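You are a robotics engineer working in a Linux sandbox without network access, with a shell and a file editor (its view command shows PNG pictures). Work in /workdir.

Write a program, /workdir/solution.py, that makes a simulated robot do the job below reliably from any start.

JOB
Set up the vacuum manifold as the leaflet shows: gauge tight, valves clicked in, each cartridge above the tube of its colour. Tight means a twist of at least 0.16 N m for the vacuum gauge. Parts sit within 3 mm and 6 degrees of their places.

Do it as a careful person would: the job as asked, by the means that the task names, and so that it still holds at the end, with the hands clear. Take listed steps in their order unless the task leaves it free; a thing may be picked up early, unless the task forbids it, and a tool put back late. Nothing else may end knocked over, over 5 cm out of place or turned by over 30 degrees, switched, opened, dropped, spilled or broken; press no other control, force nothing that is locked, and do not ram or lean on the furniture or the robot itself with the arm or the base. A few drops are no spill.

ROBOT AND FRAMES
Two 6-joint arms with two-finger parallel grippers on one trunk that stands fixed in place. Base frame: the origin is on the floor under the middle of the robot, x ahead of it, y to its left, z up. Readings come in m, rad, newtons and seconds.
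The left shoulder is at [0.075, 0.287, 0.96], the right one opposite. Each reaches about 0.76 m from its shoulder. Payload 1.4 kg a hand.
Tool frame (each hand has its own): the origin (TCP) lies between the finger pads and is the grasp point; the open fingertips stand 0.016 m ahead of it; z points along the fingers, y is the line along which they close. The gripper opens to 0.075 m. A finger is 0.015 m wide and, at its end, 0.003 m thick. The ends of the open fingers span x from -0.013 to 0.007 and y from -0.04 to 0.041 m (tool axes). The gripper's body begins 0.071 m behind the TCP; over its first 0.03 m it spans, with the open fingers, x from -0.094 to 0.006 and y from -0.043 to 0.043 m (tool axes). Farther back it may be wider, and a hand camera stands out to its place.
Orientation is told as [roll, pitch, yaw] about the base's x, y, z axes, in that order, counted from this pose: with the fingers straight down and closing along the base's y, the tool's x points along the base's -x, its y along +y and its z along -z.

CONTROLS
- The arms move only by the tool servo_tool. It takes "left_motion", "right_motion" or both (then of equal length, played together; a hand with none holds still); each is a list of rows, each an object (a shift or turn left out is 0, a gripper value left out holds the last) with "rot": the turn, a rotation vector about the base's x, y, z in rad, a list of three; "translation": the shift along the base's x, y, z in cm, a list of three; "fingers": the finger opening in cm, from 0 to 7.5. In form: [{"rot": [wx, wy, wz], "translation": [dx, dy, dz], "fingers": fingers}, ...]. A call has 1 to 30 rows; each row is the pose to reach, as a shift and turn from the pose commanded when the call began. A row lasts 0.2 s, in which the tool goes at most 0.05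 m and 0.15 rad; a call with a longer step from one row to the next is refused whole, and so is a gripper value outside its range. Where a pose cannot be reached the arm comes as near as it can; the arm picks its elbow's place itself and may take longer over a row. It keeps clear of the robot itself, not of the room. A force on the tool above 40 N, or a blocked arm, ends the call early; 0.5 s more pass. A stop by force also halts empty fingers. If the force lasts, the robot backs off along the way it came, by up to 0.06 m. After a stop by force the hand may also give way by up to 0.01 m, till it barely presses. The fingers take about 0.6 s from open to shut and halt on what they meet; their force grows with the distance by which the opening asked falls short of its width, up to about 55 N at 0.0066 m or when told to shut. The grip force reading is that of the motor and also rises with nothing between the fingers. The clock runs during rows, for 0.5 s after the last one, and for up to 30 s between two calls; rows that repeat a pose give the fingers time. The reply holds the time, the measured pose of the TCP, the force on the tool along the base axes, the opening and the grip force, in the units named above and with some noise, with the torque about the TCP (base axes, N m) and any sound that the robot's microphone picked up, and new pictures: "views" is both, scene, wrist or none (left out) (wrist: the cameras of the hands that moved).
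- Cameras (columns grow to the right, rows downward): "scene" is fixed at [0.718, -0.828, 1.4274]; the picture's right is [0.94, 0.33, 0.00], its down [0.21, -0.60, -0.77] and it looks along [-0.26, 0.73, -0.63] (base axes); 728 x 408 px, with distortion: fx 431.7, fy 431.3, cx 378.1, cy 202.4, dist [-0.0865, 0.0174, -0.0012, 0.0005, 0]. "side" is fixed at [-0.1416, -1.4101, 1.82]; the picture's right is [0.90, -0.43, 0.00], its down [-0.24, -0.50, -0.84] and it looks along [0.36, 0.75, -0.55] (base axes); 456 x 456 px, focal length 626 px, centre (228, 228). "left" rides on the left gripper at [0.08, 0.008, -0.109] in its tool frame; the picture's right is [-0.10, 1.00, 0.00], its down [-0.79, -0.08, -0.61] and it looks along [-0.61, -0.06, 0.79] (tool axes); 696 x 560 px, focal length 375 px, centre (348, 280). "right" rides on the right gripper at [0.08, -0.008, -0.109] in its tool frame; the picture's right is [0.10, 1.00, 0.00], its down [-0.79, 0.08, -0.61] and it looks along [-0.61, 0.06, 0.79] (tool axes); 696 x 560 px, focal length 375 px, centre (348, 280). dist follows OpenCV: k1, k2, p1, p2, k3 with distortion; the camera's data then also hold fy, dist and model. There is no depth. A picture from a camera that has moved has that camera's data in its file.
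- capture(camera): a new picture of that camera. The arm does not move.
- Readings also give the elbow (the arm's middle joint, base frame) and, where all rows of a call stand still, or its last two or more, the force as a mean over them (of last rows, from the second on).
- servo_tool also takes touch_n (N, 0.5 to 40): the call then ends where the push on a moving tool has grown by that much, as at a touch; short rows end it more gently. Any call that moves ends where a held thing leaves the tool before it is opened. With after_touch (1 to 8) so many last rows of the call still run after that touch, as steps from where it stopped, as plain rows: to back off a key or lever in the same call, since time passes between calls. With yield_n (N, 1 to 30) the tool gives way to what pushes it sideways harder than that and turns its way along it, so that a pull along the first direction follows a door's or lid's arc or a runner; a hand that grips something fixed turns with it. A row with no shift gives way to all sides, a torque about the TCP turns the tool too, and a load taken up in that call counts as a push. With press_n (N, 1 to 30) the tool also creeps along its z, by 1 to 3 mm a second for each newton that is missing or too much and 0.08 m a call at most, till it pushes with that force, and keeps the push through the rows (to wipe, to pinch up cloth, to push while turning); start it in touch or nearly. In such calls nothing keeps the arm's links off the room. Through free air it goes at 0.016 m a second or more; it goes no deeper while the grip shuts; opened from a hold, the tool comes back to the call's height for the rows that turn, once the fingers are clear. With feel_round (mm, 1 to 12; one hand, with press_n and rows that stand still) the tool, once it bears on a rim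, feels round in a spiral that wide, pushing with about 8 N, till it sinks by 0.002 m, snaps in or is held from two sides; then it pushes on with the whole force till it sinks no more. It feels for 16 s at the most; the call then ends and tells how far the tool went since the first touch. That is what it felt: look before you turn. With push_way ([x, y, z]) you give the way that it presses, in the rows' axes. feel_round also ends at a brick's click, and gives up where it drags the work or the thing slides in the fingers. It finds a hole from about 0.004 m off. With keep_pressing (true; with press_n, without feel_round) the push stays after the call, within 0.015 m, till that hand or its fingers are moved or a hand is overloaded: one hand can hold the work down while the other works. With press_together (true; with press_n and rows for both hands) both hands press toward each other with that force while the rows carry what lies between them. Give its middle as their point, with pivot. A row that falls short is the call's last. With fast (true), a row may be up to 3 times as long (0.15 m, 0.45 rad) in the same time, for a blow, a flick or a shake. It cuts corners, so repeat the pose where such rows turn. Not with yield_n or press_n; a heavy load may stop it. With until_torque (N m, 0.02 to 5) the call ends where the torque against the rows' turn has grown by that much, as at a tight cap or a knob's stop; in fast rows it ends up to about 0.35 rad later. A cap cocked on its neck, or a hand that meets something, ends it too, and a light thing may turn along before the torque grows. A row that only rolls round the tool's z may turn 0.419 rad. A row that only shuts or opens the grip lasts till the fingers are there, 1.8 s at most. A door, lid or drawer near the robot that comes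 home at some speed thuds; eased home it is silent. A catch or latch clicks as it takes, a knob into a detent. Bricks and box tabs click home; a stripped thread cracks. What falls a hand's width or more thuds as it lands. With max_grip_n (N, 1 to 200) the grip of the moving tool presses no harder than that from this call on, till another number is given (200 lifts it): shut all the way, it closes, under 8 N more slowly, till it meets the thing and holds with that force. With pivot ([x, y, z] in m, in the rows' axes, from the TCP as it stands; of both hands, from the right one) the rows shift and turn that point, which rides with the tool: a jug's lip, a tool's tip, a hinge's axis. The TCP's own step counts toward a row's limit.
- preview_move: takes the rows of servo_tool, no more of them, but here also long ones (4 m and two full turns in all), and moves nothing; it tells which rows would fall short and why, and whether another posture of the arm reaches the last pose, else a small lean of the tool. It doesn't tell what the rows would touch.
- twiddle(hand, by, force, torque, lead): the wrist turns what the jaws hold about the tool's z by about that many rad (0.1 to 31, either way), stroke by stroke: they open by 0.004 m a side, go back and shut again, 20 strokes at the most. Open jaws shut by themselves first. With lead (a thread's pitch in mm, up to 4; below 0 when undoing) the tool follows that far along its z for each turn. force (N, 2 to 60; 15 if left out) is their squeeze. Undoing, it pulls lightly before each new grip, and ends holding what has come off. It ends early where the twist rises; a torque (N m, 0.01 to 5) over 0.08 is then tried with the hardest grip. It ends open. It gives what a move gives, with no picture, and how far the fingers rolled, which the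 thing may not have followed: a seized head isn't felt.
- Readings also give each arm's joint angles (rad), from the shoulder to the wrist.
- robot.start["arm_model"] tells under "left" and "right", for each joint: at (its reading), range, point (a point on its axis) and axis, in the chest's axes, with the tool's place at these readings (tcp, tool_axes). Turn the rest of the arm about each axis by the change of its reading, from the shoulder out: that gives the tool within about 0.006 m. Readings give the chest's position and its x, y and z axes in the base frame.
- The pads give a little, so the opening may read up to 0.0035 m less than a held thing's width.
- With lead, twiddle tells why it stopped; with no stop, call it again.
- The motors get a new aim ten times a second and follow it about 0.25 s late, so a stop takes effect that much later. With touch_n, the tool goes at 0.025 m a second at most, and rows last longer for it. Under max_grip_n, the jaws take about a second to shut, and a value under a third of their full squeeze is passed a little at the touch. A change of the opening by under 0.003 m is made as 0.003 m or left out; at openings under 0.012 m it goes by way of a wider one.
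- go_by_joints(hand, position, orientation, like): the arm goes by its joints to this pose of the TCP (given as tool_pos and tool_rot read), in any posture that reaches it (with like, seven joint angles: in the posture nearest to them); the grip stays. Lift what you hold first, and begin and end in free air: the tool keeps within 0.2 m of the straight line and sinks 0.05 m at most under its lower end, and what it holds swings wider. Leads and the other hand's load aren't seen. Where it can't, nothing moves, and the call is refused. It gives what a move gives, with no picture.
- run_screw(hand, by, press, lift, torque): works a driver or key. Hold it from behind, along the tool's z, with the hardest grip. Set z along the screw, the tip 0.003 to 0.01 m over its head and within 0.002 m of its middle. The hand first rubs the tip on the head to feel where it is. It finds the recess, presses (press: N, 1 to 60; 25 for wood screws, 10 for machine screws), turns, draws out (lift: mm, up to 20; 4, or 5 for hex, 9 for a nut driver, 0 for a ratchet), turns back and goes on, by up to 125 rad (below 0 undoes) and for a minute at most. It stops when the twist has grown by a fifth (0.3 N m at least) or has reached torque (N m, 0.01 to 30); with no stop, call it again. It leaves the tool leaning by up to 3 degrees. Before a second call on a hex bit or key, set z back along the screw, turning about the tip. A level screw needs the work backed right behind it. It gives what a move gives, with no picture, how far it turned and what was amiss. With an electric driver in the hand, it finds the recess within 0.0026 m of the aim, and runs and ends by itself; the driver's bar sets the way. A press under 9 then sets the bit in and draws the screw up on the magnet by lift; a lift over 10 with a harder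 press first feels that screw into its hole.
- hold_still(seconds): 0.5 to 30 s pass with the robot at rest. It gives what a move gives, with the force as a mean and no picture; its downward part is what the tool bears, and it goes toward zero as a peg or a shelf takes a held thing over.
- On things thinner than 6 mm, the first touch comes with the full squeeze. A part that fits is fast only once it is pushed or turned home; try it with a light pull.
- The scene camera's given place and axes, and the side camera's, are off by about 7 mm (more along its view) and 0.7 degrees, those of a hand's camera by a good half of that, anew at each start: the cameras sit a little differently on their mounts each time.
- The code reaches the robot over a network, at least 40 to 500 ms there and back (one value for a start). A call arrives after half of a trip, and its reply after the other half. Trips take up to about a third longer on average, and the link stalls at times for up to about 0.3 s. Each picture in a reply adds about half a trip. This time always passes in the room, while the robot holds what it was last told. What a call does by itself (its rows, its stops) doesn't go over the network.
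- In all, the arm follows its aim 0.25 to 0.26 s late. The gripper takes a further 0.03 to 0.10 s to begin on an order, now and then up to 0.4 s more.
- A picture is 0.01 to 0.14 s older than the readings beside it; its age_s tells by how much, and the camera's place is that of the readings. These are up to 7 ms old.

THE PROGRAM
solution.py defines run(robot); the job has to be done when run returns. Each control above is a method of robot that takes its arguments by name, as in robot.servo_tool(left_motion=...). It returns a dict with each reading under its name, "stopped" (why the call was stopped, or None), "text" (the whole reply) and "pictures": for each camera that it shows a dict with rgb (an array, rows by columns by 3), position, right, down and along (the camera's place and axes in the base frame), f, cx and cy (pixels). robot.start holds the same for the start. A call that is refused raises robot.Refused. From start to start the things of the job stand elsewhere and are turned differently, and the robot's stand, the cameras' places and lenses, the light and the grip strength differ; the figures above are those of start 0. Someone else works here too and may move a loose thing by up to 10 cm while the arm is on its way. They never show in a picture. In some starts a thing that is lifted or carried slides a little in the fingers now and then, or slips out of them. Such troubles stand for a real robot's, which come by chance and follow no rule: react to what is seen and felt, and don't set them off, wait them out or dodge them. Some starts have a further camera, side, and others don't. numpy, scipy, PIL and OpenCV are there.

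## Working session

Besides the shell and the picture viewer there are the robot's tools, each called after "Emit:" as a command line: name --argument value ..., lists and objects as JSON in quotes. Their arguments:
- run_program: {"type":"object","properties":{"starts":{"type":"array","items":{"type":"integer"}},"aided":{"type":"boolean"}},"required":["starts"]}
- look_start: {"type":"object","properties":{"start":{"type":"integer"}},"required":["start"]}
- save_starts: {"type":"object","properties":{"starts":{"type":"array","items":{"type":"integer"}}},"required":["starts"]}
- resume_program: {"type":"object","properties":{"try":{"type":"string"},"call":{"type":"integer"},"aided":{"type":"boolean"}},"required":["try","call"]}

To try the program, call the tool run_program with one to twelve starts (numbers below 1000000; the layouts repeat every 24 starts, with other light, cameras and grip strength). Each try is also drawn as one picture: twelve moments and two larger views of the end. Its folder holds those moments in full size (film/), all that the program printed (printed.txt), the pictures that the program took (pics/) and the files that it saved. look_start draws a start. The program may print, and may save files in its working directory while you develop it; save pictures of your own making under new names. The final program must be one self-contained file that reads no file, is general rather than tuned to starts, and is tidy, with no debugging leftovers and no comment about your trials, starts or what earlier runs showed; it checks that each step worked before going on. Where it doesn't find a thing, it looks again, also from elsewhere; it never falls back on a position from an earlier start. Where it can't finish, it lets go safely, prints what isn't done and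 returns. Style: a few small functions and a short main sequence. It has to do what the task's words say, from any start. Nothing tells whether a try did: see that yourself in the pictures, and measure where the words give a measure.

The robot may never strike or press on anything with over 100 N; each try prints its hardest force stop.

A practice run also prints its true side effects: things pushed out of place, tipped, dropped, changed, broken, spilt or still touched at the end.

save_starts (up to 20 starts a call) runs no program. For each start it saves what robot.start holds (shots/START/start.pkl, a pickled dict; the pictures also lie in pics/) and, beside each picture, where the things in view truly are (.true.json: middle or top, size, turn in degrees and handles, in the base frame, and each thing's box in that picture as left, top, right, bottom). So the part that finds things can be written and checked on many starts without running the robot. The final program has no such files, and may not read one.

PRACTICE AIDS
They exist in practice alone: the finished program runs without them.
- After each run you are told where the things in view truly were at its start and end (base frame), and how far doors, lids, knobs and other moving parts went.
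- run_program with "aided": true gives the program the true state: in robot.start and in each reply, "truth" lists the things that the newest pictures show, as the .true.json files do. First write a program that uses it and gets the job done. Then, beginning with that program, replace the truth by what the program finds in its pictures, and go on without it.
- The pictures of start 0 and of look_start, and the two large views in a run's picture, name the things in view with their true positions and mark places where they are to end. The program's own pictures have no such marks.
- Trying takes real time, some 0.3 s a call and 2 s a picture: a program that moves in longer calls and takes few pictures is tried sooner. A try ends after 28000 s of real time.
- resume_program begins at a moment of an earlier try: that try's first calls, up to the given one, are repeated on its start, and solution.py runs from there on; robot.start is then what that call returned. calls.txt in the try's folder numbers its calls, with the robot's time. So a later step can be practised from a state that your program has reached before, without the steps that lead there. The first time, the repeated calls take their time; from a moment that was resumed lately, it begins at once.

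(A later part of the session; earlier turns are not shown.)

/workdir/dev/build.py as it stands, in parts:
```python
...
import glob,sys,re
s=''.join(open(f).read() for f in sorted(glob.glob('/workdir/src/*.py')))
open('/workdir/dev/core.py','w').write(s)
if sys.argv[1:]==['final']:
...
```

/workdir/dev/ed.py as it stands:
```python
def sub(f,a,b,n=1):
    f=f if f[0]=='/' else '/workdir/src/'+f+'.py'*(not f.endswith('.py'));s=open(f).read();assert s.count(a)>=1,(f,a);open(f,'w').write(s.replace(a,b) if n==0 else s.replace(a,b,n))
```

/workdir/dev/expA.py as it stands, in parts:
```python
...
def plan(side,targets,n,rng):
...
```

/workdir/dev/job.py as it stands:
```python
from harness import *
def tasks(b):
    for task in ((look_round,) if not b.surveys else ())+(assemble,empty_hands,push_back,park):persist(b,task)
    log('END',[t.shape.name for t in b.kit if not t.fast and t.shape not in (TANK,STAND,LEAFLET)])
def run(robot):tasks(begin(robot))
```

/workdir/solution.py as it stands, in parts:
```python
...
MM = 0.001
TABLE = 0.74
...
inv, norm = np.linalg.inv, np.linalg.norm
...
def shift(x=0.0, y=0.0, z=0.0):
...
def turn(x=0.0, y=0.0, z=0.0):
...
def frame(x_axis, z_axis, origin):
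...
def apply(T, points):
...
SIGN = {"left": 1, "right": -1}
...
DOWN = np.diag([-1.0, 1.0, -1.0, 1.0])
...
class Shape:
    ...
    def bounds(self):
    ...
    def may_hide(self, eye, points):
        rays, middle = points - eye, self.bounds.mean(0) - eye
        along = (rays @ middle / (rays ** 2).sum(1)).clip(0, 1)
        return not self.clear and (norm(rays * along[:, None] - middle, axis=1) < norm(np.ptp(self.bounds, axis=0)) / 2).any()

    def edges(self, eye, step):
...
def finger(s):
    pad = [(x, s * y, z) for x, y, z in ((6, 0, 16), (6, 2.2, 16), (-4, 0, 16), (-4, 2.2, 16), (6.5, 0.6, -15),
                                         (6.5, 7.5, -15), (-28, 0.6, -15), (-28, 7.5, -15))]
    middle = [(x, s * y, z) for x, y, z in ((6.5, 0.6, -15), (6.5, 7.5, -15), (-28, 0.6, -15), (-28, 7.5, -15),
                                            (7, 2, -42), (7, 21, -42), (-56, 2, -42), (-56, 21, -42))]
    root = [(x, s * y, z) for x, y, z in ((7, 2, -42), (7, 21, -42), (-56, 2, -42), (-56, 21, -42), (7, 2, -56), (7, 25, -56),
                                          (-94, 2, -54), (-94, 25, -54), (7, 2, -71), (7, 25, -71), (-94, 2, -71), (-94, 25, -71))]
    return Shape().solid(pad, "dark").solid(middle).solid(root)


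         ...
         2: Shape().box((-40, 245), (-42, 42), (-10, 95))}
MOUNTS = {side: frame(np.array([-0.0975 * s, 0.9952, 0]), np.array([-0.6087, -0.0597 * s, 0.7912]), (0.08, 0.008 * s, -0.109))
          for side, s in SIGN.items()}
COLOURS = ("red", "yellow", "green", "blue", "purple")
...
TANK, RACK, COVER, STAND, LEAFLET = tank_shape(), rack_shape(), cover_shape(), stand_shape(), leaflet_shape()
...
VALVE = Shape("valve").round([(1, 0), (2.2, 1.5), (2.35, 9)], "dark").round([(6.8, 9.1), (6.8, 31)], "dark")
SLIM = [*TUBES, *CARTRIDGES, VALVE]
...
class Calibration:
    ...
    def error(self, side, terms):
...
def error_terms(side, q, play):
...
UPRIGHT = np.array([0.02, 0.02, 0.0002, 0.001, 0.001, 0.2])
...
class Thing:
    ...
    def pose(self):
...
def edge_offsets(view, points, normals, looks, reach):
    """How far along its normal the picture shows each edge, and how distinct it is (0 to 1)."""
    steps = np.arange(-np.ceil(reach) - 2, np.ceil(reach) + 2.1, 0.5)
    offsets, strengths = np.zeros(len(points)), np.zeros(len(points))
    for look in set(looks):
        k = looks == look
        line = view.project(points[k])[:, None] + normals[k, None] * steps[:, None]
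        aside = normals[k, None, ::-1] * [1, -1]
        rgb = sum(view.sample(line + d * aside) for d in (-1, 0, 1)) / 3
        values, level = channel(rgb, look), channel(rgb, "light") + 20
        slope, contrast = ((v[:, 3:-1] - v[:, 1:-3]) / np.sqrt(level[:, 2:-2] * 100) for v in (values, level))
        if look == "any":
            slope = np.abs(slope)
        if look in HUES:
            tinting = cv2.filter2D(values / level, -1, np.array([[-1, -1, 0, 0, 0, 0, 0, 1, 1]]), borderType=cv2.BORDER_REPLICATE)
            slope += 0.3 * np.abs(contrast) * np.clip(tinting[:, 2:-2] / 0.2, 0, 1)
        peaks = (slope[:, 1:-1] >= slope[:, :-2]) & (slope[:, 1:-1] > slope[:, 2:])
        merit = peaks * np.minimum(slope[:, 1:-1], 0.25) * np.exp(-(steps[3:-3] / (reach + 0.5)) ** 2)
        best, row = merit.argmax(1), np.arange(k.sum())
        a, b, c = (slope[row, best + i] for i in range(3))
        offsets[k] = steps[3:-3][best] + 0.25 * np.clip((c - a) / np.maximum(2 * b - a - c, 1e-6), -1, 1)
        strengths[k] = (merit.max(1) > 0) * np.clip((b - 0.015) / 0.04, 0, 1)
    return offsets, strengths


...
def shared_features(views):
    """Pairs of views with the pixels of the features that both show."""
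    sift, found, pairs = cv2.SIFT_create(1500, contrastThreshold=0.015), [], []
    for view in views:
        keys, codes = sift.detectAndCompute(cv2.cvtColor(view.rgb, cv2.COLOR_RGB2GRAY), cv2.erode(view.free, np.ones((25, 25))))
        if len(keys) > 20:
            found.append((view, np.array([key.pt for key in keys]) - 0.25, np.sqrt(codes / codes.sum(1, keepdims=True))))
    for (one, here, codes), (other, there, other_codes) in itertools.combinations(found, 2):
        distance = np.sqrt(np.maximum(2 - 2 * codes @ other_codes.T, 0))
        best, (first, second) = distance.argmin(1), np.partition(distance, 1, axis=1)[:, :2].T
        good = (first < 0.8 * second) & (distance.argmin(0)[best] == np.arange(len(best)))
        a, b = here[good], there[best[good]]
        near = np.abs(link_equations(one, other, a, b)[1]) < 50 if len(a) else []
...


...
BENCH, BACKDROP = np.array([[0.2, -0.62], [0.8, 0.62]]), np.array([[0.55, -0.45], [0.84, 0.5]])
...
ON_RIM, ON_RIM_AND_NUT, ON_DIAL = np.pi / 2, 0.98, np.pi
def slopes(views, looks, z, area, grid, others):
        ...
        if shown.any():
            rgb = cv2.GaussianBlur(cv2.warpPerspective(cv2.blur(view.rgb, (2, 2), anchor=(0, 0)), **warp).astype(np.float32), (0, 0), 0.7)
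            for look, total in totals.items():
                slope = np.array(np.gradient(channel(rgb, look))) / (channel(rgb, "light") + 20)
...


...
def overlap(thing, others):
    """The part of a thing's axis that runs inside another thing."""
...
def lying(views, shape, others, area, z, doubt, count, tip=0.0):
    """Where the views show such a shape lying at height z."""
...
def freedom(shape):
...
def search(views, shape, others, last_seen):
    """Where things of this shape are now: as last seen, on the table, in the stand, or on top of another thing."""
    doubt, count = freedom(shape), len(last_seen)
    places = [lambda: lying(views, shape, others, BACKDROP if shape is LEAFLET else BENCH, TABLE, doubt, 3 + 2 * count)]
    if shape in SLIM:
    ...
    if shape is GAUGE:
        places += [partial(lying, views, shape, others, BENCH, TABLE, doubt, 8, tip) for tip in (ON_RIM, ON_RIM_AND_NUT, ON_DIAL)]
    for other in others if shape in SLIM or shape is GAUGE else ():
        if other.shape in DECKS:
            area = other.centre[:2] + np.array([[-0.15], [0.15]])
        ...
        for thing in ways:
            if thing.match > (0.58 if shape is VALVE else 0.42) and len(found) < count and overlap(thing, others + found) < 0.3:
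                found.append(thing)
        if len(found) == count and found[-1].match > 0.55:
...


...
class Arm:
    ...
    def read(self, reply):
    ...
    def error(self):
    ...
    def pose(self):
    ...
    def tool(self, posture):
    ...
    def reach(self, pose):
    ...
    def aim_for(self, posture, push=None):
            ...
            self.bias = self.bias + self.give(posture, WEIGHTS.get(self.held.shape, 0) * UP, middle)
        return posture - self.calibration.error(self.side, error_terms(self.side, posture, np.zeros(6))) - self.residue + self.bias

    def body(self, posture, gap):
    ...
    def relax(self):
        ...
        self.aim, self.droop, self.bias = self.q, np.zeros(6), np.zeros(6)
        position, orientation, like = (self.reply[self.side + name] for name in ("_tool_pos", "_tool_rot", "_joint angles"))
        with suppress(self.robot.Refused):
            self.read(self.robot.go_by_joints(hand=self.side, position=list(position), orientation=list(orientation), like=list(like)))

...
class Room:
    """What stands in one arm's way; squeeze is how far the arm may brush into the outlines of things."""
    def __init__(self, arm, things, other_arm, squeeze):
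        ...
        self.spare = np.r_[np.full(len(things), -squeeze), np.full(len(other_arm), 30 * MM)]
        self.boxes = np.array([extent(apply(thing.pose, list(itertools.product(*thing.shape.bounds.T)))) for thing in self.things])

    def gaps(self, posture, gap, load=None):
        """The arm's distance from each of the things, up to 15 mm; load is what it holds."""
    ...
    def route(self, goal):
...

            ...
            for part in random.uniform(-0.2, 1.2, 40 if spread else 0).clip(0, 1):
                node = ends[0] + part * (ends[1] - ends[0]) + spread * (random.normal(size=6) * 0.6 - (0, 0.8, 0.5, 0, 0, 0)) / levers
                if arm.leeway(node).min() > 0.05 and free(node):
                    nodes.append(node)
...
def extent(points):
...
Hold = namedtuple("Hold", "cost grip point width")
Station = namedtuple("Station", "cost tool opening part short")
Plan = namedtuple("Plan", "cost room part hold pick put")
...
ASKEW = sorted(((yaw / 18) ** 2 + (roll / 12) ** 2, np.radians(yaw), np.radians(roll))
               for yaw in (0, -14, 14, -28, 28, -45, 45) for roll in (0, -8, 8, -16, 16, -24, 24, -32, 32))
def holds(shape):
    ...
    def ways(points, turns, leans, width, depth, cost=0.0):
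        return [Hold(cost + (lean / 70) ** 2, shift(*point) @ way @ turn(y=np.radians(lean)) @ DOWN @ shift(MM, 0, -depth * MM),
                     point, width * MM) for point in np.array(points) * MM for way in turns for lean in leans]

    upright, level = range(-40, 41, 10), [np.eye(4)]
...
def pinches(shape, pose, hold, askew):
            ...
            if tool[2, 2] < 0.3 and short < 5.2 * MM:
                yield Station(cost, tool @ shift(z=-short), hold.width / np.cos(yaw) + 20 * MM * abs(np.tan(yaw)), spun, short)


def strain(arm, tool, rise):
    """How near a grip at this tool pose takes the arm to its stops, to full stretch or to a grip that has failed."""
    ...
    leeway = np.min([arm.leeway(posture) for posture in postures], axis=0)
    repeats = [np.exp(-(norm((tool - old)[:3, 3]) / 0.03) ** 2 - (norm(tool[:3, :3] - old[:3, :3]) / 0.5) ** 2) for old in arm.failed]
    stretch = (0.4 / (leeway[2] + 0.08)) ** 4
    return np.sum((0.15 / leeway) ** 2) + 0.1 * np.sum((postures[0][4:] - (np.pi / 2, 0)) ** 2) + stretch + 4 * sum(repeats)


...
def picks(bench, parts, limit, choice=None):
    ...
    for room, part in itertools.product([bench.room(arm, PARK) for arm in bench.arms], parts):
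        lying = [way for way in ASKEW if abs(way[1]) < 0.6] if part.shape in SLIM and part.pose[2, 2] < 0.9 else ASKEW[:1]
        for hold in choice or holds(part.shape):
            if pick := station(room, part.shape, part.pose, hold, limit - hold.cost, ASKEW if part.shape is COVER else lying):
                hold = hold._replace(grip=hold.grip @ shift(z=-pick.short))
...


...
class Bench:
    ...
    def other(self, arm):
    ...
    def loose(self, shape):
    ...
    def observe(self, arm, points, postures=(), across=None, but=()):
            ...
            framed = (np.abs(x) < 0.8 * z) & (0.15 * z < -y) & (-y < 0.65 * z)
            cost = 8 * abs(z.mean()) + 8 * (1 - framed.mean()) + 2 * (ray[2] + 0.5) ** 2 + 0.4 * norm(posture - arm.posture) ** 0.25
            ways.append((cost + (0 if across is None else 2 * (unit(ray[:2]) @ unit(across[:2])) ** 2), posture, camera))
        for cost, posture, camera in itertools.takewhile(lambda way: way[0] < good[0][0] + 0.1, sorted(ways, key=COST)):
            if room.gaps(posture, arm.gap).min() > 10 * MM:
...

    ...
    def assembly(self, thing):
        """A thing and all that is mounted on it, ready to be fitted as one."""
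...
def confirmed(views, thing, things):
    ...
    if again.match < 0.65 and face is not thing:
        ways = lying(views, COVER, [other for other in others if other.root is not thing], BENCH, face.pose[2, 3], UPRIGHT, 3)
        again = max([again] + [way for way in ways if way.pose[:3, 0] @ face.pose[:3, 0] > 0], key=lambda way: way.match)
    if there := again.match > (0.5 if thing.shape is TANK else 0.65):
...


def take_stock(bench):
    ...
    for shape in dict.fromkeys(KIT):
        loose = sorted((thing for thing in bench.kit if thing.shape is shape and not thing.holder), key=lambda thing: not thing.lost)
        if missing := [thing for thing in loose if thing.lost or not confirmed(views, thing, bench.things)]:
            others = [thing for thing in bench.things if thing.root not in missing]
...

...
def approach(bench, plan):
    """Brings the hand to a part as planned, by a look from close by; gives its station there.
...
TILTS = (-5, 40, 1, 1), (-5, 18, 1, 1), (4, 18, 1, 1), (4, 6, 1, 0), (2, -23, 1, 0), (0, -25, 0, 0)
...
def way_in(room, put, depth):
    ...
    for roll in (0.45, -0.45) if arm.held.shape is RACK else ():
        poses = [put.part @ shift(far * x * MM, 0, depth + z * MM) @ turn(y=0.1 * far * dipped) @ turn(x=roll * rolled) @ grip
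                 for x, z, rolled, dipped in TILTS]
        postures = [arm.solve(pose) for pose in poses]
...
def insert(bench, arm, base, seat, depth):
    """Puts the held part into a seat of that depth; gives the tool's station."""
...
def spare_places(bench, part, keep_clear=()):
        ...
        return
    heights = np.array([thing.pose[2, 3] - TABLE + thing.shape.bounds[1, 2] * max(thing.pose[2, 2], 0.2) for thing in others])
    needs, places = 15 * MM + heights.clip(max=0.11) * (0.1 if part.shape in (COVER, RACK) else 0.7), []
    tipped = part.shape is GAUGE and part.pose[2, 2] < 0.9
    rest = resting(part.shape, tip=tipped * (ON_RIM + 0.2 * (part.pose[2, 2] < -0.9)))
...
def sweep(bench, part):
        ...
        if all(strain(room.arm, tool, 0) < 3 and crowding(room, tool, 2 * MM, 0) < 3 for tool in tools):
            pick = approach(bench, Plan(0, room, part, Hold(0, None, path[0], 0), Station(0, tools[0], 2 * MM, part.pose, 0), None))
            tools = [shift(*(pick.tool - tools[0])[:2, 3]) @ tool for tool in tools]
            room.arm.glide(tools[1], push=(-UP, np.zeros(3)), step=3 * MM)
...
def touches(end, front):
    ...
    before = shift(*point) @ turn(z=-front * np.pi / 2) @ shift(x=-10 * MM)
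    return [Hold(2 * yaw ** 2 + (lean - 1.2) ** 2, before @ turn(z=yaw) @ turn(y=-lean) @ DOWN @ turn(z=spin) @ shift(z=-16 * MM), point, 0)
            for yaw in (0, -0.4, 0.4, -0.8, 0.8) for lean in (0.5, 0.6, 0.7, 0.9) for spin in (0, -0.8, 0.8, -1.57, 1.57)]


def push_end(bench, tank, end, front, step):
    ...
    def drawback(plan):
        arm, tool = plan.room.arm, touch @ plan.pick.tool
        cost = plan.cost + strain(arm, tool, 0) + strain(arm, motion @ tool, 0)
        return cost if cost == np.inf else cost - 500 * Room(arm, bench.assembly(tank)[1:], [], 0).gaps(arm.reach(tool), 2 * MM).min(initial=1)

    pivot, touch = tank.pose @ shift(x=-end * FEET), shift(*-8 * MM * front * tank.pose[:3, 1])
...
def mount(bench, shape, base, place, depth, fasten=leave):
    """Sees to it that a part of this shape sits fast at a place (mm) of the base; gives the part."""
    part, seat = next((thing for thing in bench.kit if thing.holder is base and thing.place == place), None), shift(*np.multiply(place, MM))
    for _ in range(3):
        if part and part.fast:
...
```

```bash
cd /workdir/dev; cat > /tmp/e.py <<'E'
import sys,glob;sys.path.insert(0,'/workdir/dev')
from ed import sub
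def s(a,b):
    f=[f for f in glob.glob('/workdir/src/*.py') if a in open(f).read()];assert len(f)==1,a;sub(f[0],a,b)
s('''        return not self.clear and (norm(rays * along[:, None] - middle, axis=1) < norm(np.ptp(self.bounds, axis=0)) / 2).any()
''','''        radius = norm(np.ptp(self.bounds, axis=0)) / 2
        return not self.clear and (norm(rays * along[:, None] - middle, axis=1) < radius).any()
''')
s('''    root = [(x, s * y, z) for x, y, z in ((7, 2, -42), (7, 21, -42), (-56, 2, -42), (-56, 21, -42), (7, 2, -56), (7, 25, -56),
                                          (-94, 2, -54), (-94, 25, -54), (7, 2, -71), (7, 25, -71), (-94, 2, -71), (-94, 25, -71))]
''','''    root = [(x, s * y, z) for x, y, z in ((7, 2, -42), (7, 21, -42), (-56, 2, -42), (-56, 21, -42),
                                          (7, 2, -56), (7, 25, -56), (-94, 2, -54), (-94, 25, -54),
                                          (7, 2, -71), (7, 25, -71), (-94, 2, -71), (-94, 25, -71))]
''')
s('''MOUNTS = {side: frame(np.array([-0.0975 * s, 0.9952, 0]), np.array([-0.6087, -0.0597 * s, 0.7912]), (0.08, 0.008 * s, -0.109))
          for side, s in SIGN.items()}''','''MOUNTS = {side: frame(np.array([-0.0975 * s, 0.9952, 0]), np.array([-0.6087, -0.0597 * s, 0.7912]),
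                      (0.08, 0.008 * s, -0.109)) for side, s in SIGN.items()}''')
s('''            tinting = cv2.filter2D(values / level, -1, np.array([[-1, -1, 0, 0, 0, 0, 0, 1, 1]]), borderType=cv2.BORDER_REPLICATE)
''','''            wide_step = np.array([[-1, -1, 0, 0, 0, 0, 0, 1, 1]])
            tinting = cv2.filter2D(values / level, -1, wide_step, borderType=cv2.BORDER_REPLICATE)
''')
s('''        keys, codes = sift.detectAndCompute(cv2.cvtColor(view.rgb, cv2.COLOR_RGB2GRAY), cv2.erode(view.free, np.ones((25, 25))))
''','''        grey, mask = cv2.cvtColor(view.rgb, cv2.COLOR_RGB2GRAY), cv2.erode(view.free, np.ones((25, 25)))
        keys, codes = sift.detectAndCompute(grey, mask)
''')
s('''            rgb = cv2.GaussianBlur(cv2.warpPerspective(cv2.blur(view.rgb, (2, 2), anchor=(0, 0)), **warp).astype(np.float32), (0, 0), 0.7)
''','''            rgb = cv2.warpPerspective(cv2.blur(view.rgb, (2, 2), anchor=(0, 0)), **warp)
            rgb = cv2.GaussianBlur(rgb.astype(np.float32), (0, 0), 0.7)
''')
s('''        places += [partial(lying, views, shape, others, BENCH, TABLE, doubt, 8, tip) for tip in (ON_RIM, ON_RIM_AND_NUT, ON_DIAL)]
''','''        places += [partial(lying, views, shape, others, BENCH, TABLE, doubt, 8, tip)
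                   for tip in (ON_RIM, ON_RIM_AND_NUT, ON_DIAL)]
''')
s('''            if thing.match > (0.58 if shape is VALVE else 0.42) and len(found) < count and overlap(thing, others + found) < 0.3:
''','''            if thing.match > least and len(found) < count and overlap(thing, others + found) < 0.3:
''')
s('''    doubt, count = freedom(shape), len(last_seen)
''','''    doubt, count, least = freedom(shape), len(last_seen), 0.58 if shape is VALVE else 0.42
''')
s('''        return posture - self.calibration.error(self.side, error_terms(self.side, posture, np.zeros(6))) - self.residue + self.bias
''','''        error = self.calibration.error(self.side, error_terms(self.side, posture, np.zeros(6)))
        return posture - error - self.residue + self.bias
''')
s('''        position, orientation, like = (self.reply[self.side + name] for name in ("_tool_pos", "_tool_rot", "_joint angles"))
''','''        position, rotation, like = (list(self.reply[self.side + name]) for name in ("_tool_pos", "_tool_rot", "_joint angles"))
'''.replace('position, rotation, like','place, turned, like'))
s('''position=list(position), orientation=list(orientation), like=list(like)))''','''position=place, orientation=turned, like=like))''')
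s('''        self.boxes = np.array([extent(apply(thing.pose, list(itertools.product(*thing.shape.bounds.T)))) for thing in self.things])
''','''        self.boxes = np.array([extent(apply(thing.pose, list(itertools.product(*thing.shape.bounds.T))))
                               for thing in self.things])
''')
s('''                node = ends[0] + part * (ends[1] - ends[0]) + spread * (random.normal(size=6) * 0.6 - (0, 0.8, 0.5, 0, 0, 0)) / levers
''','''                detour = spread * (random.normal(size=6) * 0.6 - (0, 0.8, 0.5, 0, 0, 0)) / levers
                node = ends[0] + part * (ends[1] - ends[0]) + detour
''')
s('''        return [Hold(cost + (lean / 70) ** 2, shift(*point) @ way @ turn(y=np.radians(lean)) @ DOWN @ shift(MM, 0, -depth * MM),
                     point, width * MM) for point in np.array(points) * MM for way in turns for lean in leans]
''','''        tool = DOWN @ shift(MM, 0, -depth * MM)
        return [Hold(cost + (lean / 70) ** 2, shift(*point) @ way @ turn(y=np.radians(lean)) @ tool, point, width * MM)
                for point in np.array(points) * MM for way in turns for lean in leans]
''')
s('''                yield Station(cost, tool @ shift(z=-short), hold.width / np.cos(yaw) + 20 * MM * abs(np.tan(yaw)), spun, short)
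''','''                opening = hold.width / np.cos(yaw) + 20 * MM * abs(np.tan(yaw))
                yield Station(cost, tool @ shift(z=-short), opening, spun, short)
''')
s('''    repeats = [np.exp(-(norm((tool - old)[:3, 3]) / 0.03) ** 2 - (norm(tool[:3, :3] - old[:3, :3]) / 0.5) ** 2) for old in arm.failed]
''','''    repeats = [np.exp(-(norm((tool - old)[:3, 3]) / 0.03) ** 2 - (norm((tool - old)[:3, :3]) / 0.5) ** 2)
               for old in arm.failed]
''')
s('''        lying = [way for way in ASKEW if abs(way[1]) < 0.6] if part.shape in SLIM and part.pose[2, 2] < 0.9 else ASKEW[:1]
''','''        askew = ASKEW if part.shape is COVER else ASKEW[:1]
        if part.shape in SLIM and part.pose[2, 2] < 0.9:
            askew = [way for way in ASKEW if abs(way[1]) < 0.6]
''')
s('''limit - hold.cost, ASKEW if part.shape is COVER else lying):''','''limit - hold.cost, askew):''')
s('''            cost = 8 * abs(z.mean()) + 8 * (1 - framed.mean()) + 2 * (ray[2] + 0.5) ** 2 + 0.4 * norm(posture - arm.posture) ** 0.25
''','''            cost = 8 * abs(z.mean()) + 8 * (1 - framed.mean()) + 2 * (ray[2] + 0.5) ** 2
            cost += 0.4 * norm(posture - arm.posture) ** 0.25
''')
s('''        ways = lying(views, COVER, [other for other in others if other.root is not thing], BENCH, face.pose[2, 3], UPRIGHT, 3)
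''','''        apart = [other for other in others if other.root is not thing]
        ways = lying(views, COVER, apart, BENCH, face.pose[2, 3], UPRIGHT, 3)
''')
s('''        loose = sorted((thing for thing in bench.kit if thing.shape is shape and not thing.holder), key=lambda thing: not thing.lost)
''','''        loose = [thing for thing in bench.kit if thing.shape is shape and not thing.holder]
        loose.sort(key=lambda thing: not thing.lost)
''')
s('''        poses = [put.part @ shift(far * x * MM, 0, depth + z * MM) @ turn(y=0.1 * far * dipped) @ turn(x=roll * rolled) @ grip
                 for x, z, rolled, dipped in TILTS]''','''        poses = [put.part @ shift(far * x * MM, 0, depth + z * MM) @ turn(y=0.1 * far * dip) @ turn(x=roll * rolled) @ grip
                 for x, z, rolled, dip in TILTS]''')
s('''    heights = np.array([thing.pose[2, 3] - TABLE + thing.shape.bounds[1, 2] * max(thing.pose[2, 2], 0.2) for thing in others])
''','''    heights = np.array([thing.pose[2, 3] - TABLE + thing.shape.bounds[1, 2] * max(thing.pose[2, 2], 0.2)
                        for thing in others])
''')
s('''            pick = approach(bench, Plan(0, room, part, Hold(0, None, path[0], 0), Station(0, tools[0], 2 * MM, part.pose, 0), None))
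''','''            behind = Station(0, tools[0], 2 * MM, part.pose, 0)
            pick = approach(bench, Plan(0, room, part, Hold(0, None, path[0], 0), behind, None))
''')
s('''    return [Hold(2 * yaw ** 2 + (lean - 1.2) ** 2, before @ turn(z=yaw) @ turn(y=-lean) @ DOWN @ turn(z=spin) @ shift(z=-16 * MM), point, 0)
''','''    return [Hold(2 * yaw ** 2 + (lean - 1.2) ** 2,
                 before @ turn(z=yaw) @ turn(y=-lean) @ DOWN @ turn(z=spin) @ shift(z=-16 * MM), point, 0)
''')
s('''        cost = plan.cost + strain(arm, tool, 0) + strain(arm, motion @ tool, 0)
        return cost if cost == np.inf else cost - 500 * Room(arm, bench.assembly(tank)[1:], [], 0).gaps(arm.reach(tool), 2 * MM).min(initial=1)
''','''        if (cost := plan.cost + strain(arm, tool, 0) + strain(arm, motion @ tool, 0)) == np.inf:
            return cost
        return cost - 500 * Room(arm, bench.assembly(tank)[1:], [], 0).gaps(arm.reach(tool), 2 * MM).min(initial=1)
''')
s('''    part, seat = next((thing for thing in bench.kit if thing.holder is base and thing.place == place), None), shift(*np.multiply(place, MM))
''','''    part = next((thing for thing in bench.kit if thing.holder is base and thing.place == place), None)
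    seat = shift(*np.multiply(place, MM))
''')
E
python3 /tmp/e.py; python3 build.py final;  awk 'length>125{print FILENAME":"FNR": "length": "$0}' ../solution.py; (OMP_NUM_THREADS=1 timeout 500 python3 fake.py 1 4 2>&1 | tail -12); grep -n "import" ../solution.py; sed -n 1,40p fake.py
```

```text
1 raR0 T6 T6 taL0 tuR0 tuR0 tuR0 tuR0 tuR0 coL2 gaR1 (noway0) S17/6 vaR4 vaL0F34 vaR4 vaL0F34 vaR6 v vaR7 vaR4 v vaR7 v vaR1 vaR9 v vaL2 vaR0F34 caR1 caR2 caR3 caR2 v caR6 caR4 taR1 taL0 sim 1280 pics 143 cpu 159
4 raL0 T6 T6 vaR3 v taL0 tuR1 tuL1 tuR0 tuR0 tuR0 coL3 gaL0 S23/12 vaR2 vaL0F34 vaR3 vaL0F34 vaR3 vaL0F34 vaR5 (noway0) vaL0F34 vaR3 v vaR4 vaL0F34 caL3 caL3 caR3 caR3 caR1 taL0 taL1 taR0 sim 1297 pics 143 cpu 95
2:import itertools
3:from collections import Counter, namedtuple
4:from contextlib import suppress
5:from functools import cached_property, partial
6:from operator import itemgetter
8:import cv2
9:import numpy as np
10:from scipy.sparse.csgraph import dijkstra
11:from scipy.spatial import ConvexHull
12:from scipy.spatial.distance import cdist
13:from scipy.spatial.transform import Rotation
"""logic test without the simulator"""
from harness import *
import job,traceback
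class Fake:
    def __init__(s,k):s.start=pickle.load(open(f'/workdir/shots/{k}/start.pkl','rb'))
S={}
def play_rows(a,aims,look=False,**o):
    S['t']+=.2*len(aims)+.7;S['p']+=look
    a.aim=np.array(aims[-1]);a.q=a.aim-a.bias
    if sys._getframe(2).f_code.co_name=="sinks" and sys._getframe(2).f_locals["push"]:a.q=inverse(a.side,shift(z=-.002)@forward(a.side,a.q))
    a.terms=error_terms(a.side,a.q,np.zeros(6));a.gap=a.opening if a.opening>0 else S.get('w',0) if not a.held else a.gap
    a.reply={a.side+'_ft_force':[0,0,0],a.side+'_wrist_torque':[0,0,.5*(a.opening==0)]};a.heard+='snap'*(sys._getframe(1).f_code.co_name=='press')
Arm.play_rows=play_rows
Bench.look=lambda b,a:a.play_rows([a.aim],True)
def rf(b,a,v,things,*x,**k):
    for t in things+[a.held]*bool(a.held):t.match=.9
Bench.refit=rf
core.fitted=lambda v,t,o:t
_w=core.way_in
def w(room,put,depth):
    r=_w(room,put,depth)
    if room.arm.held.shape is RACK:S['o'].append('T%d'%len(r))
    return r
core.way_in=w
def ts(b):
    for t in b.kit:
        if t.lost and t.centre[2]>TABLE:t.lost=False
core.take_stock=ts
_g=core.approach
def g(b,plan):
    p=plan.part;S['w']=plan.hold.width;S['o'].append('%s%s%d'%(p.shape.name.split()[-1][:2],plan.room.arm.side[0].upper(),plan.cost))
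    if plan.pick.cost>3.5:S['o'][-1]+='(%d:%s)'%(plan.pick.cost,','.join(t.shape.name.split()[-1][:2] for t in neighbours(b,p,.03)))
    if p.mounted:S['o'][-1]+='F%d'%plan.room.arm.strength(plan.pick.tool,inv(plan.hold.grip)[:3,3])
    return _g(b,plan)
core.approach=g
def lg(*a,trouble=None,**k):
    if a[0]=='set down':S['o'].append('v')
    if a[0]=='swept':S['o'].append('SWEPT%s'%(a[2].round(3),))
    if a[0]=='stroke':S['o'].append('S%d/%d'%a[1:])
    if trouble:
```

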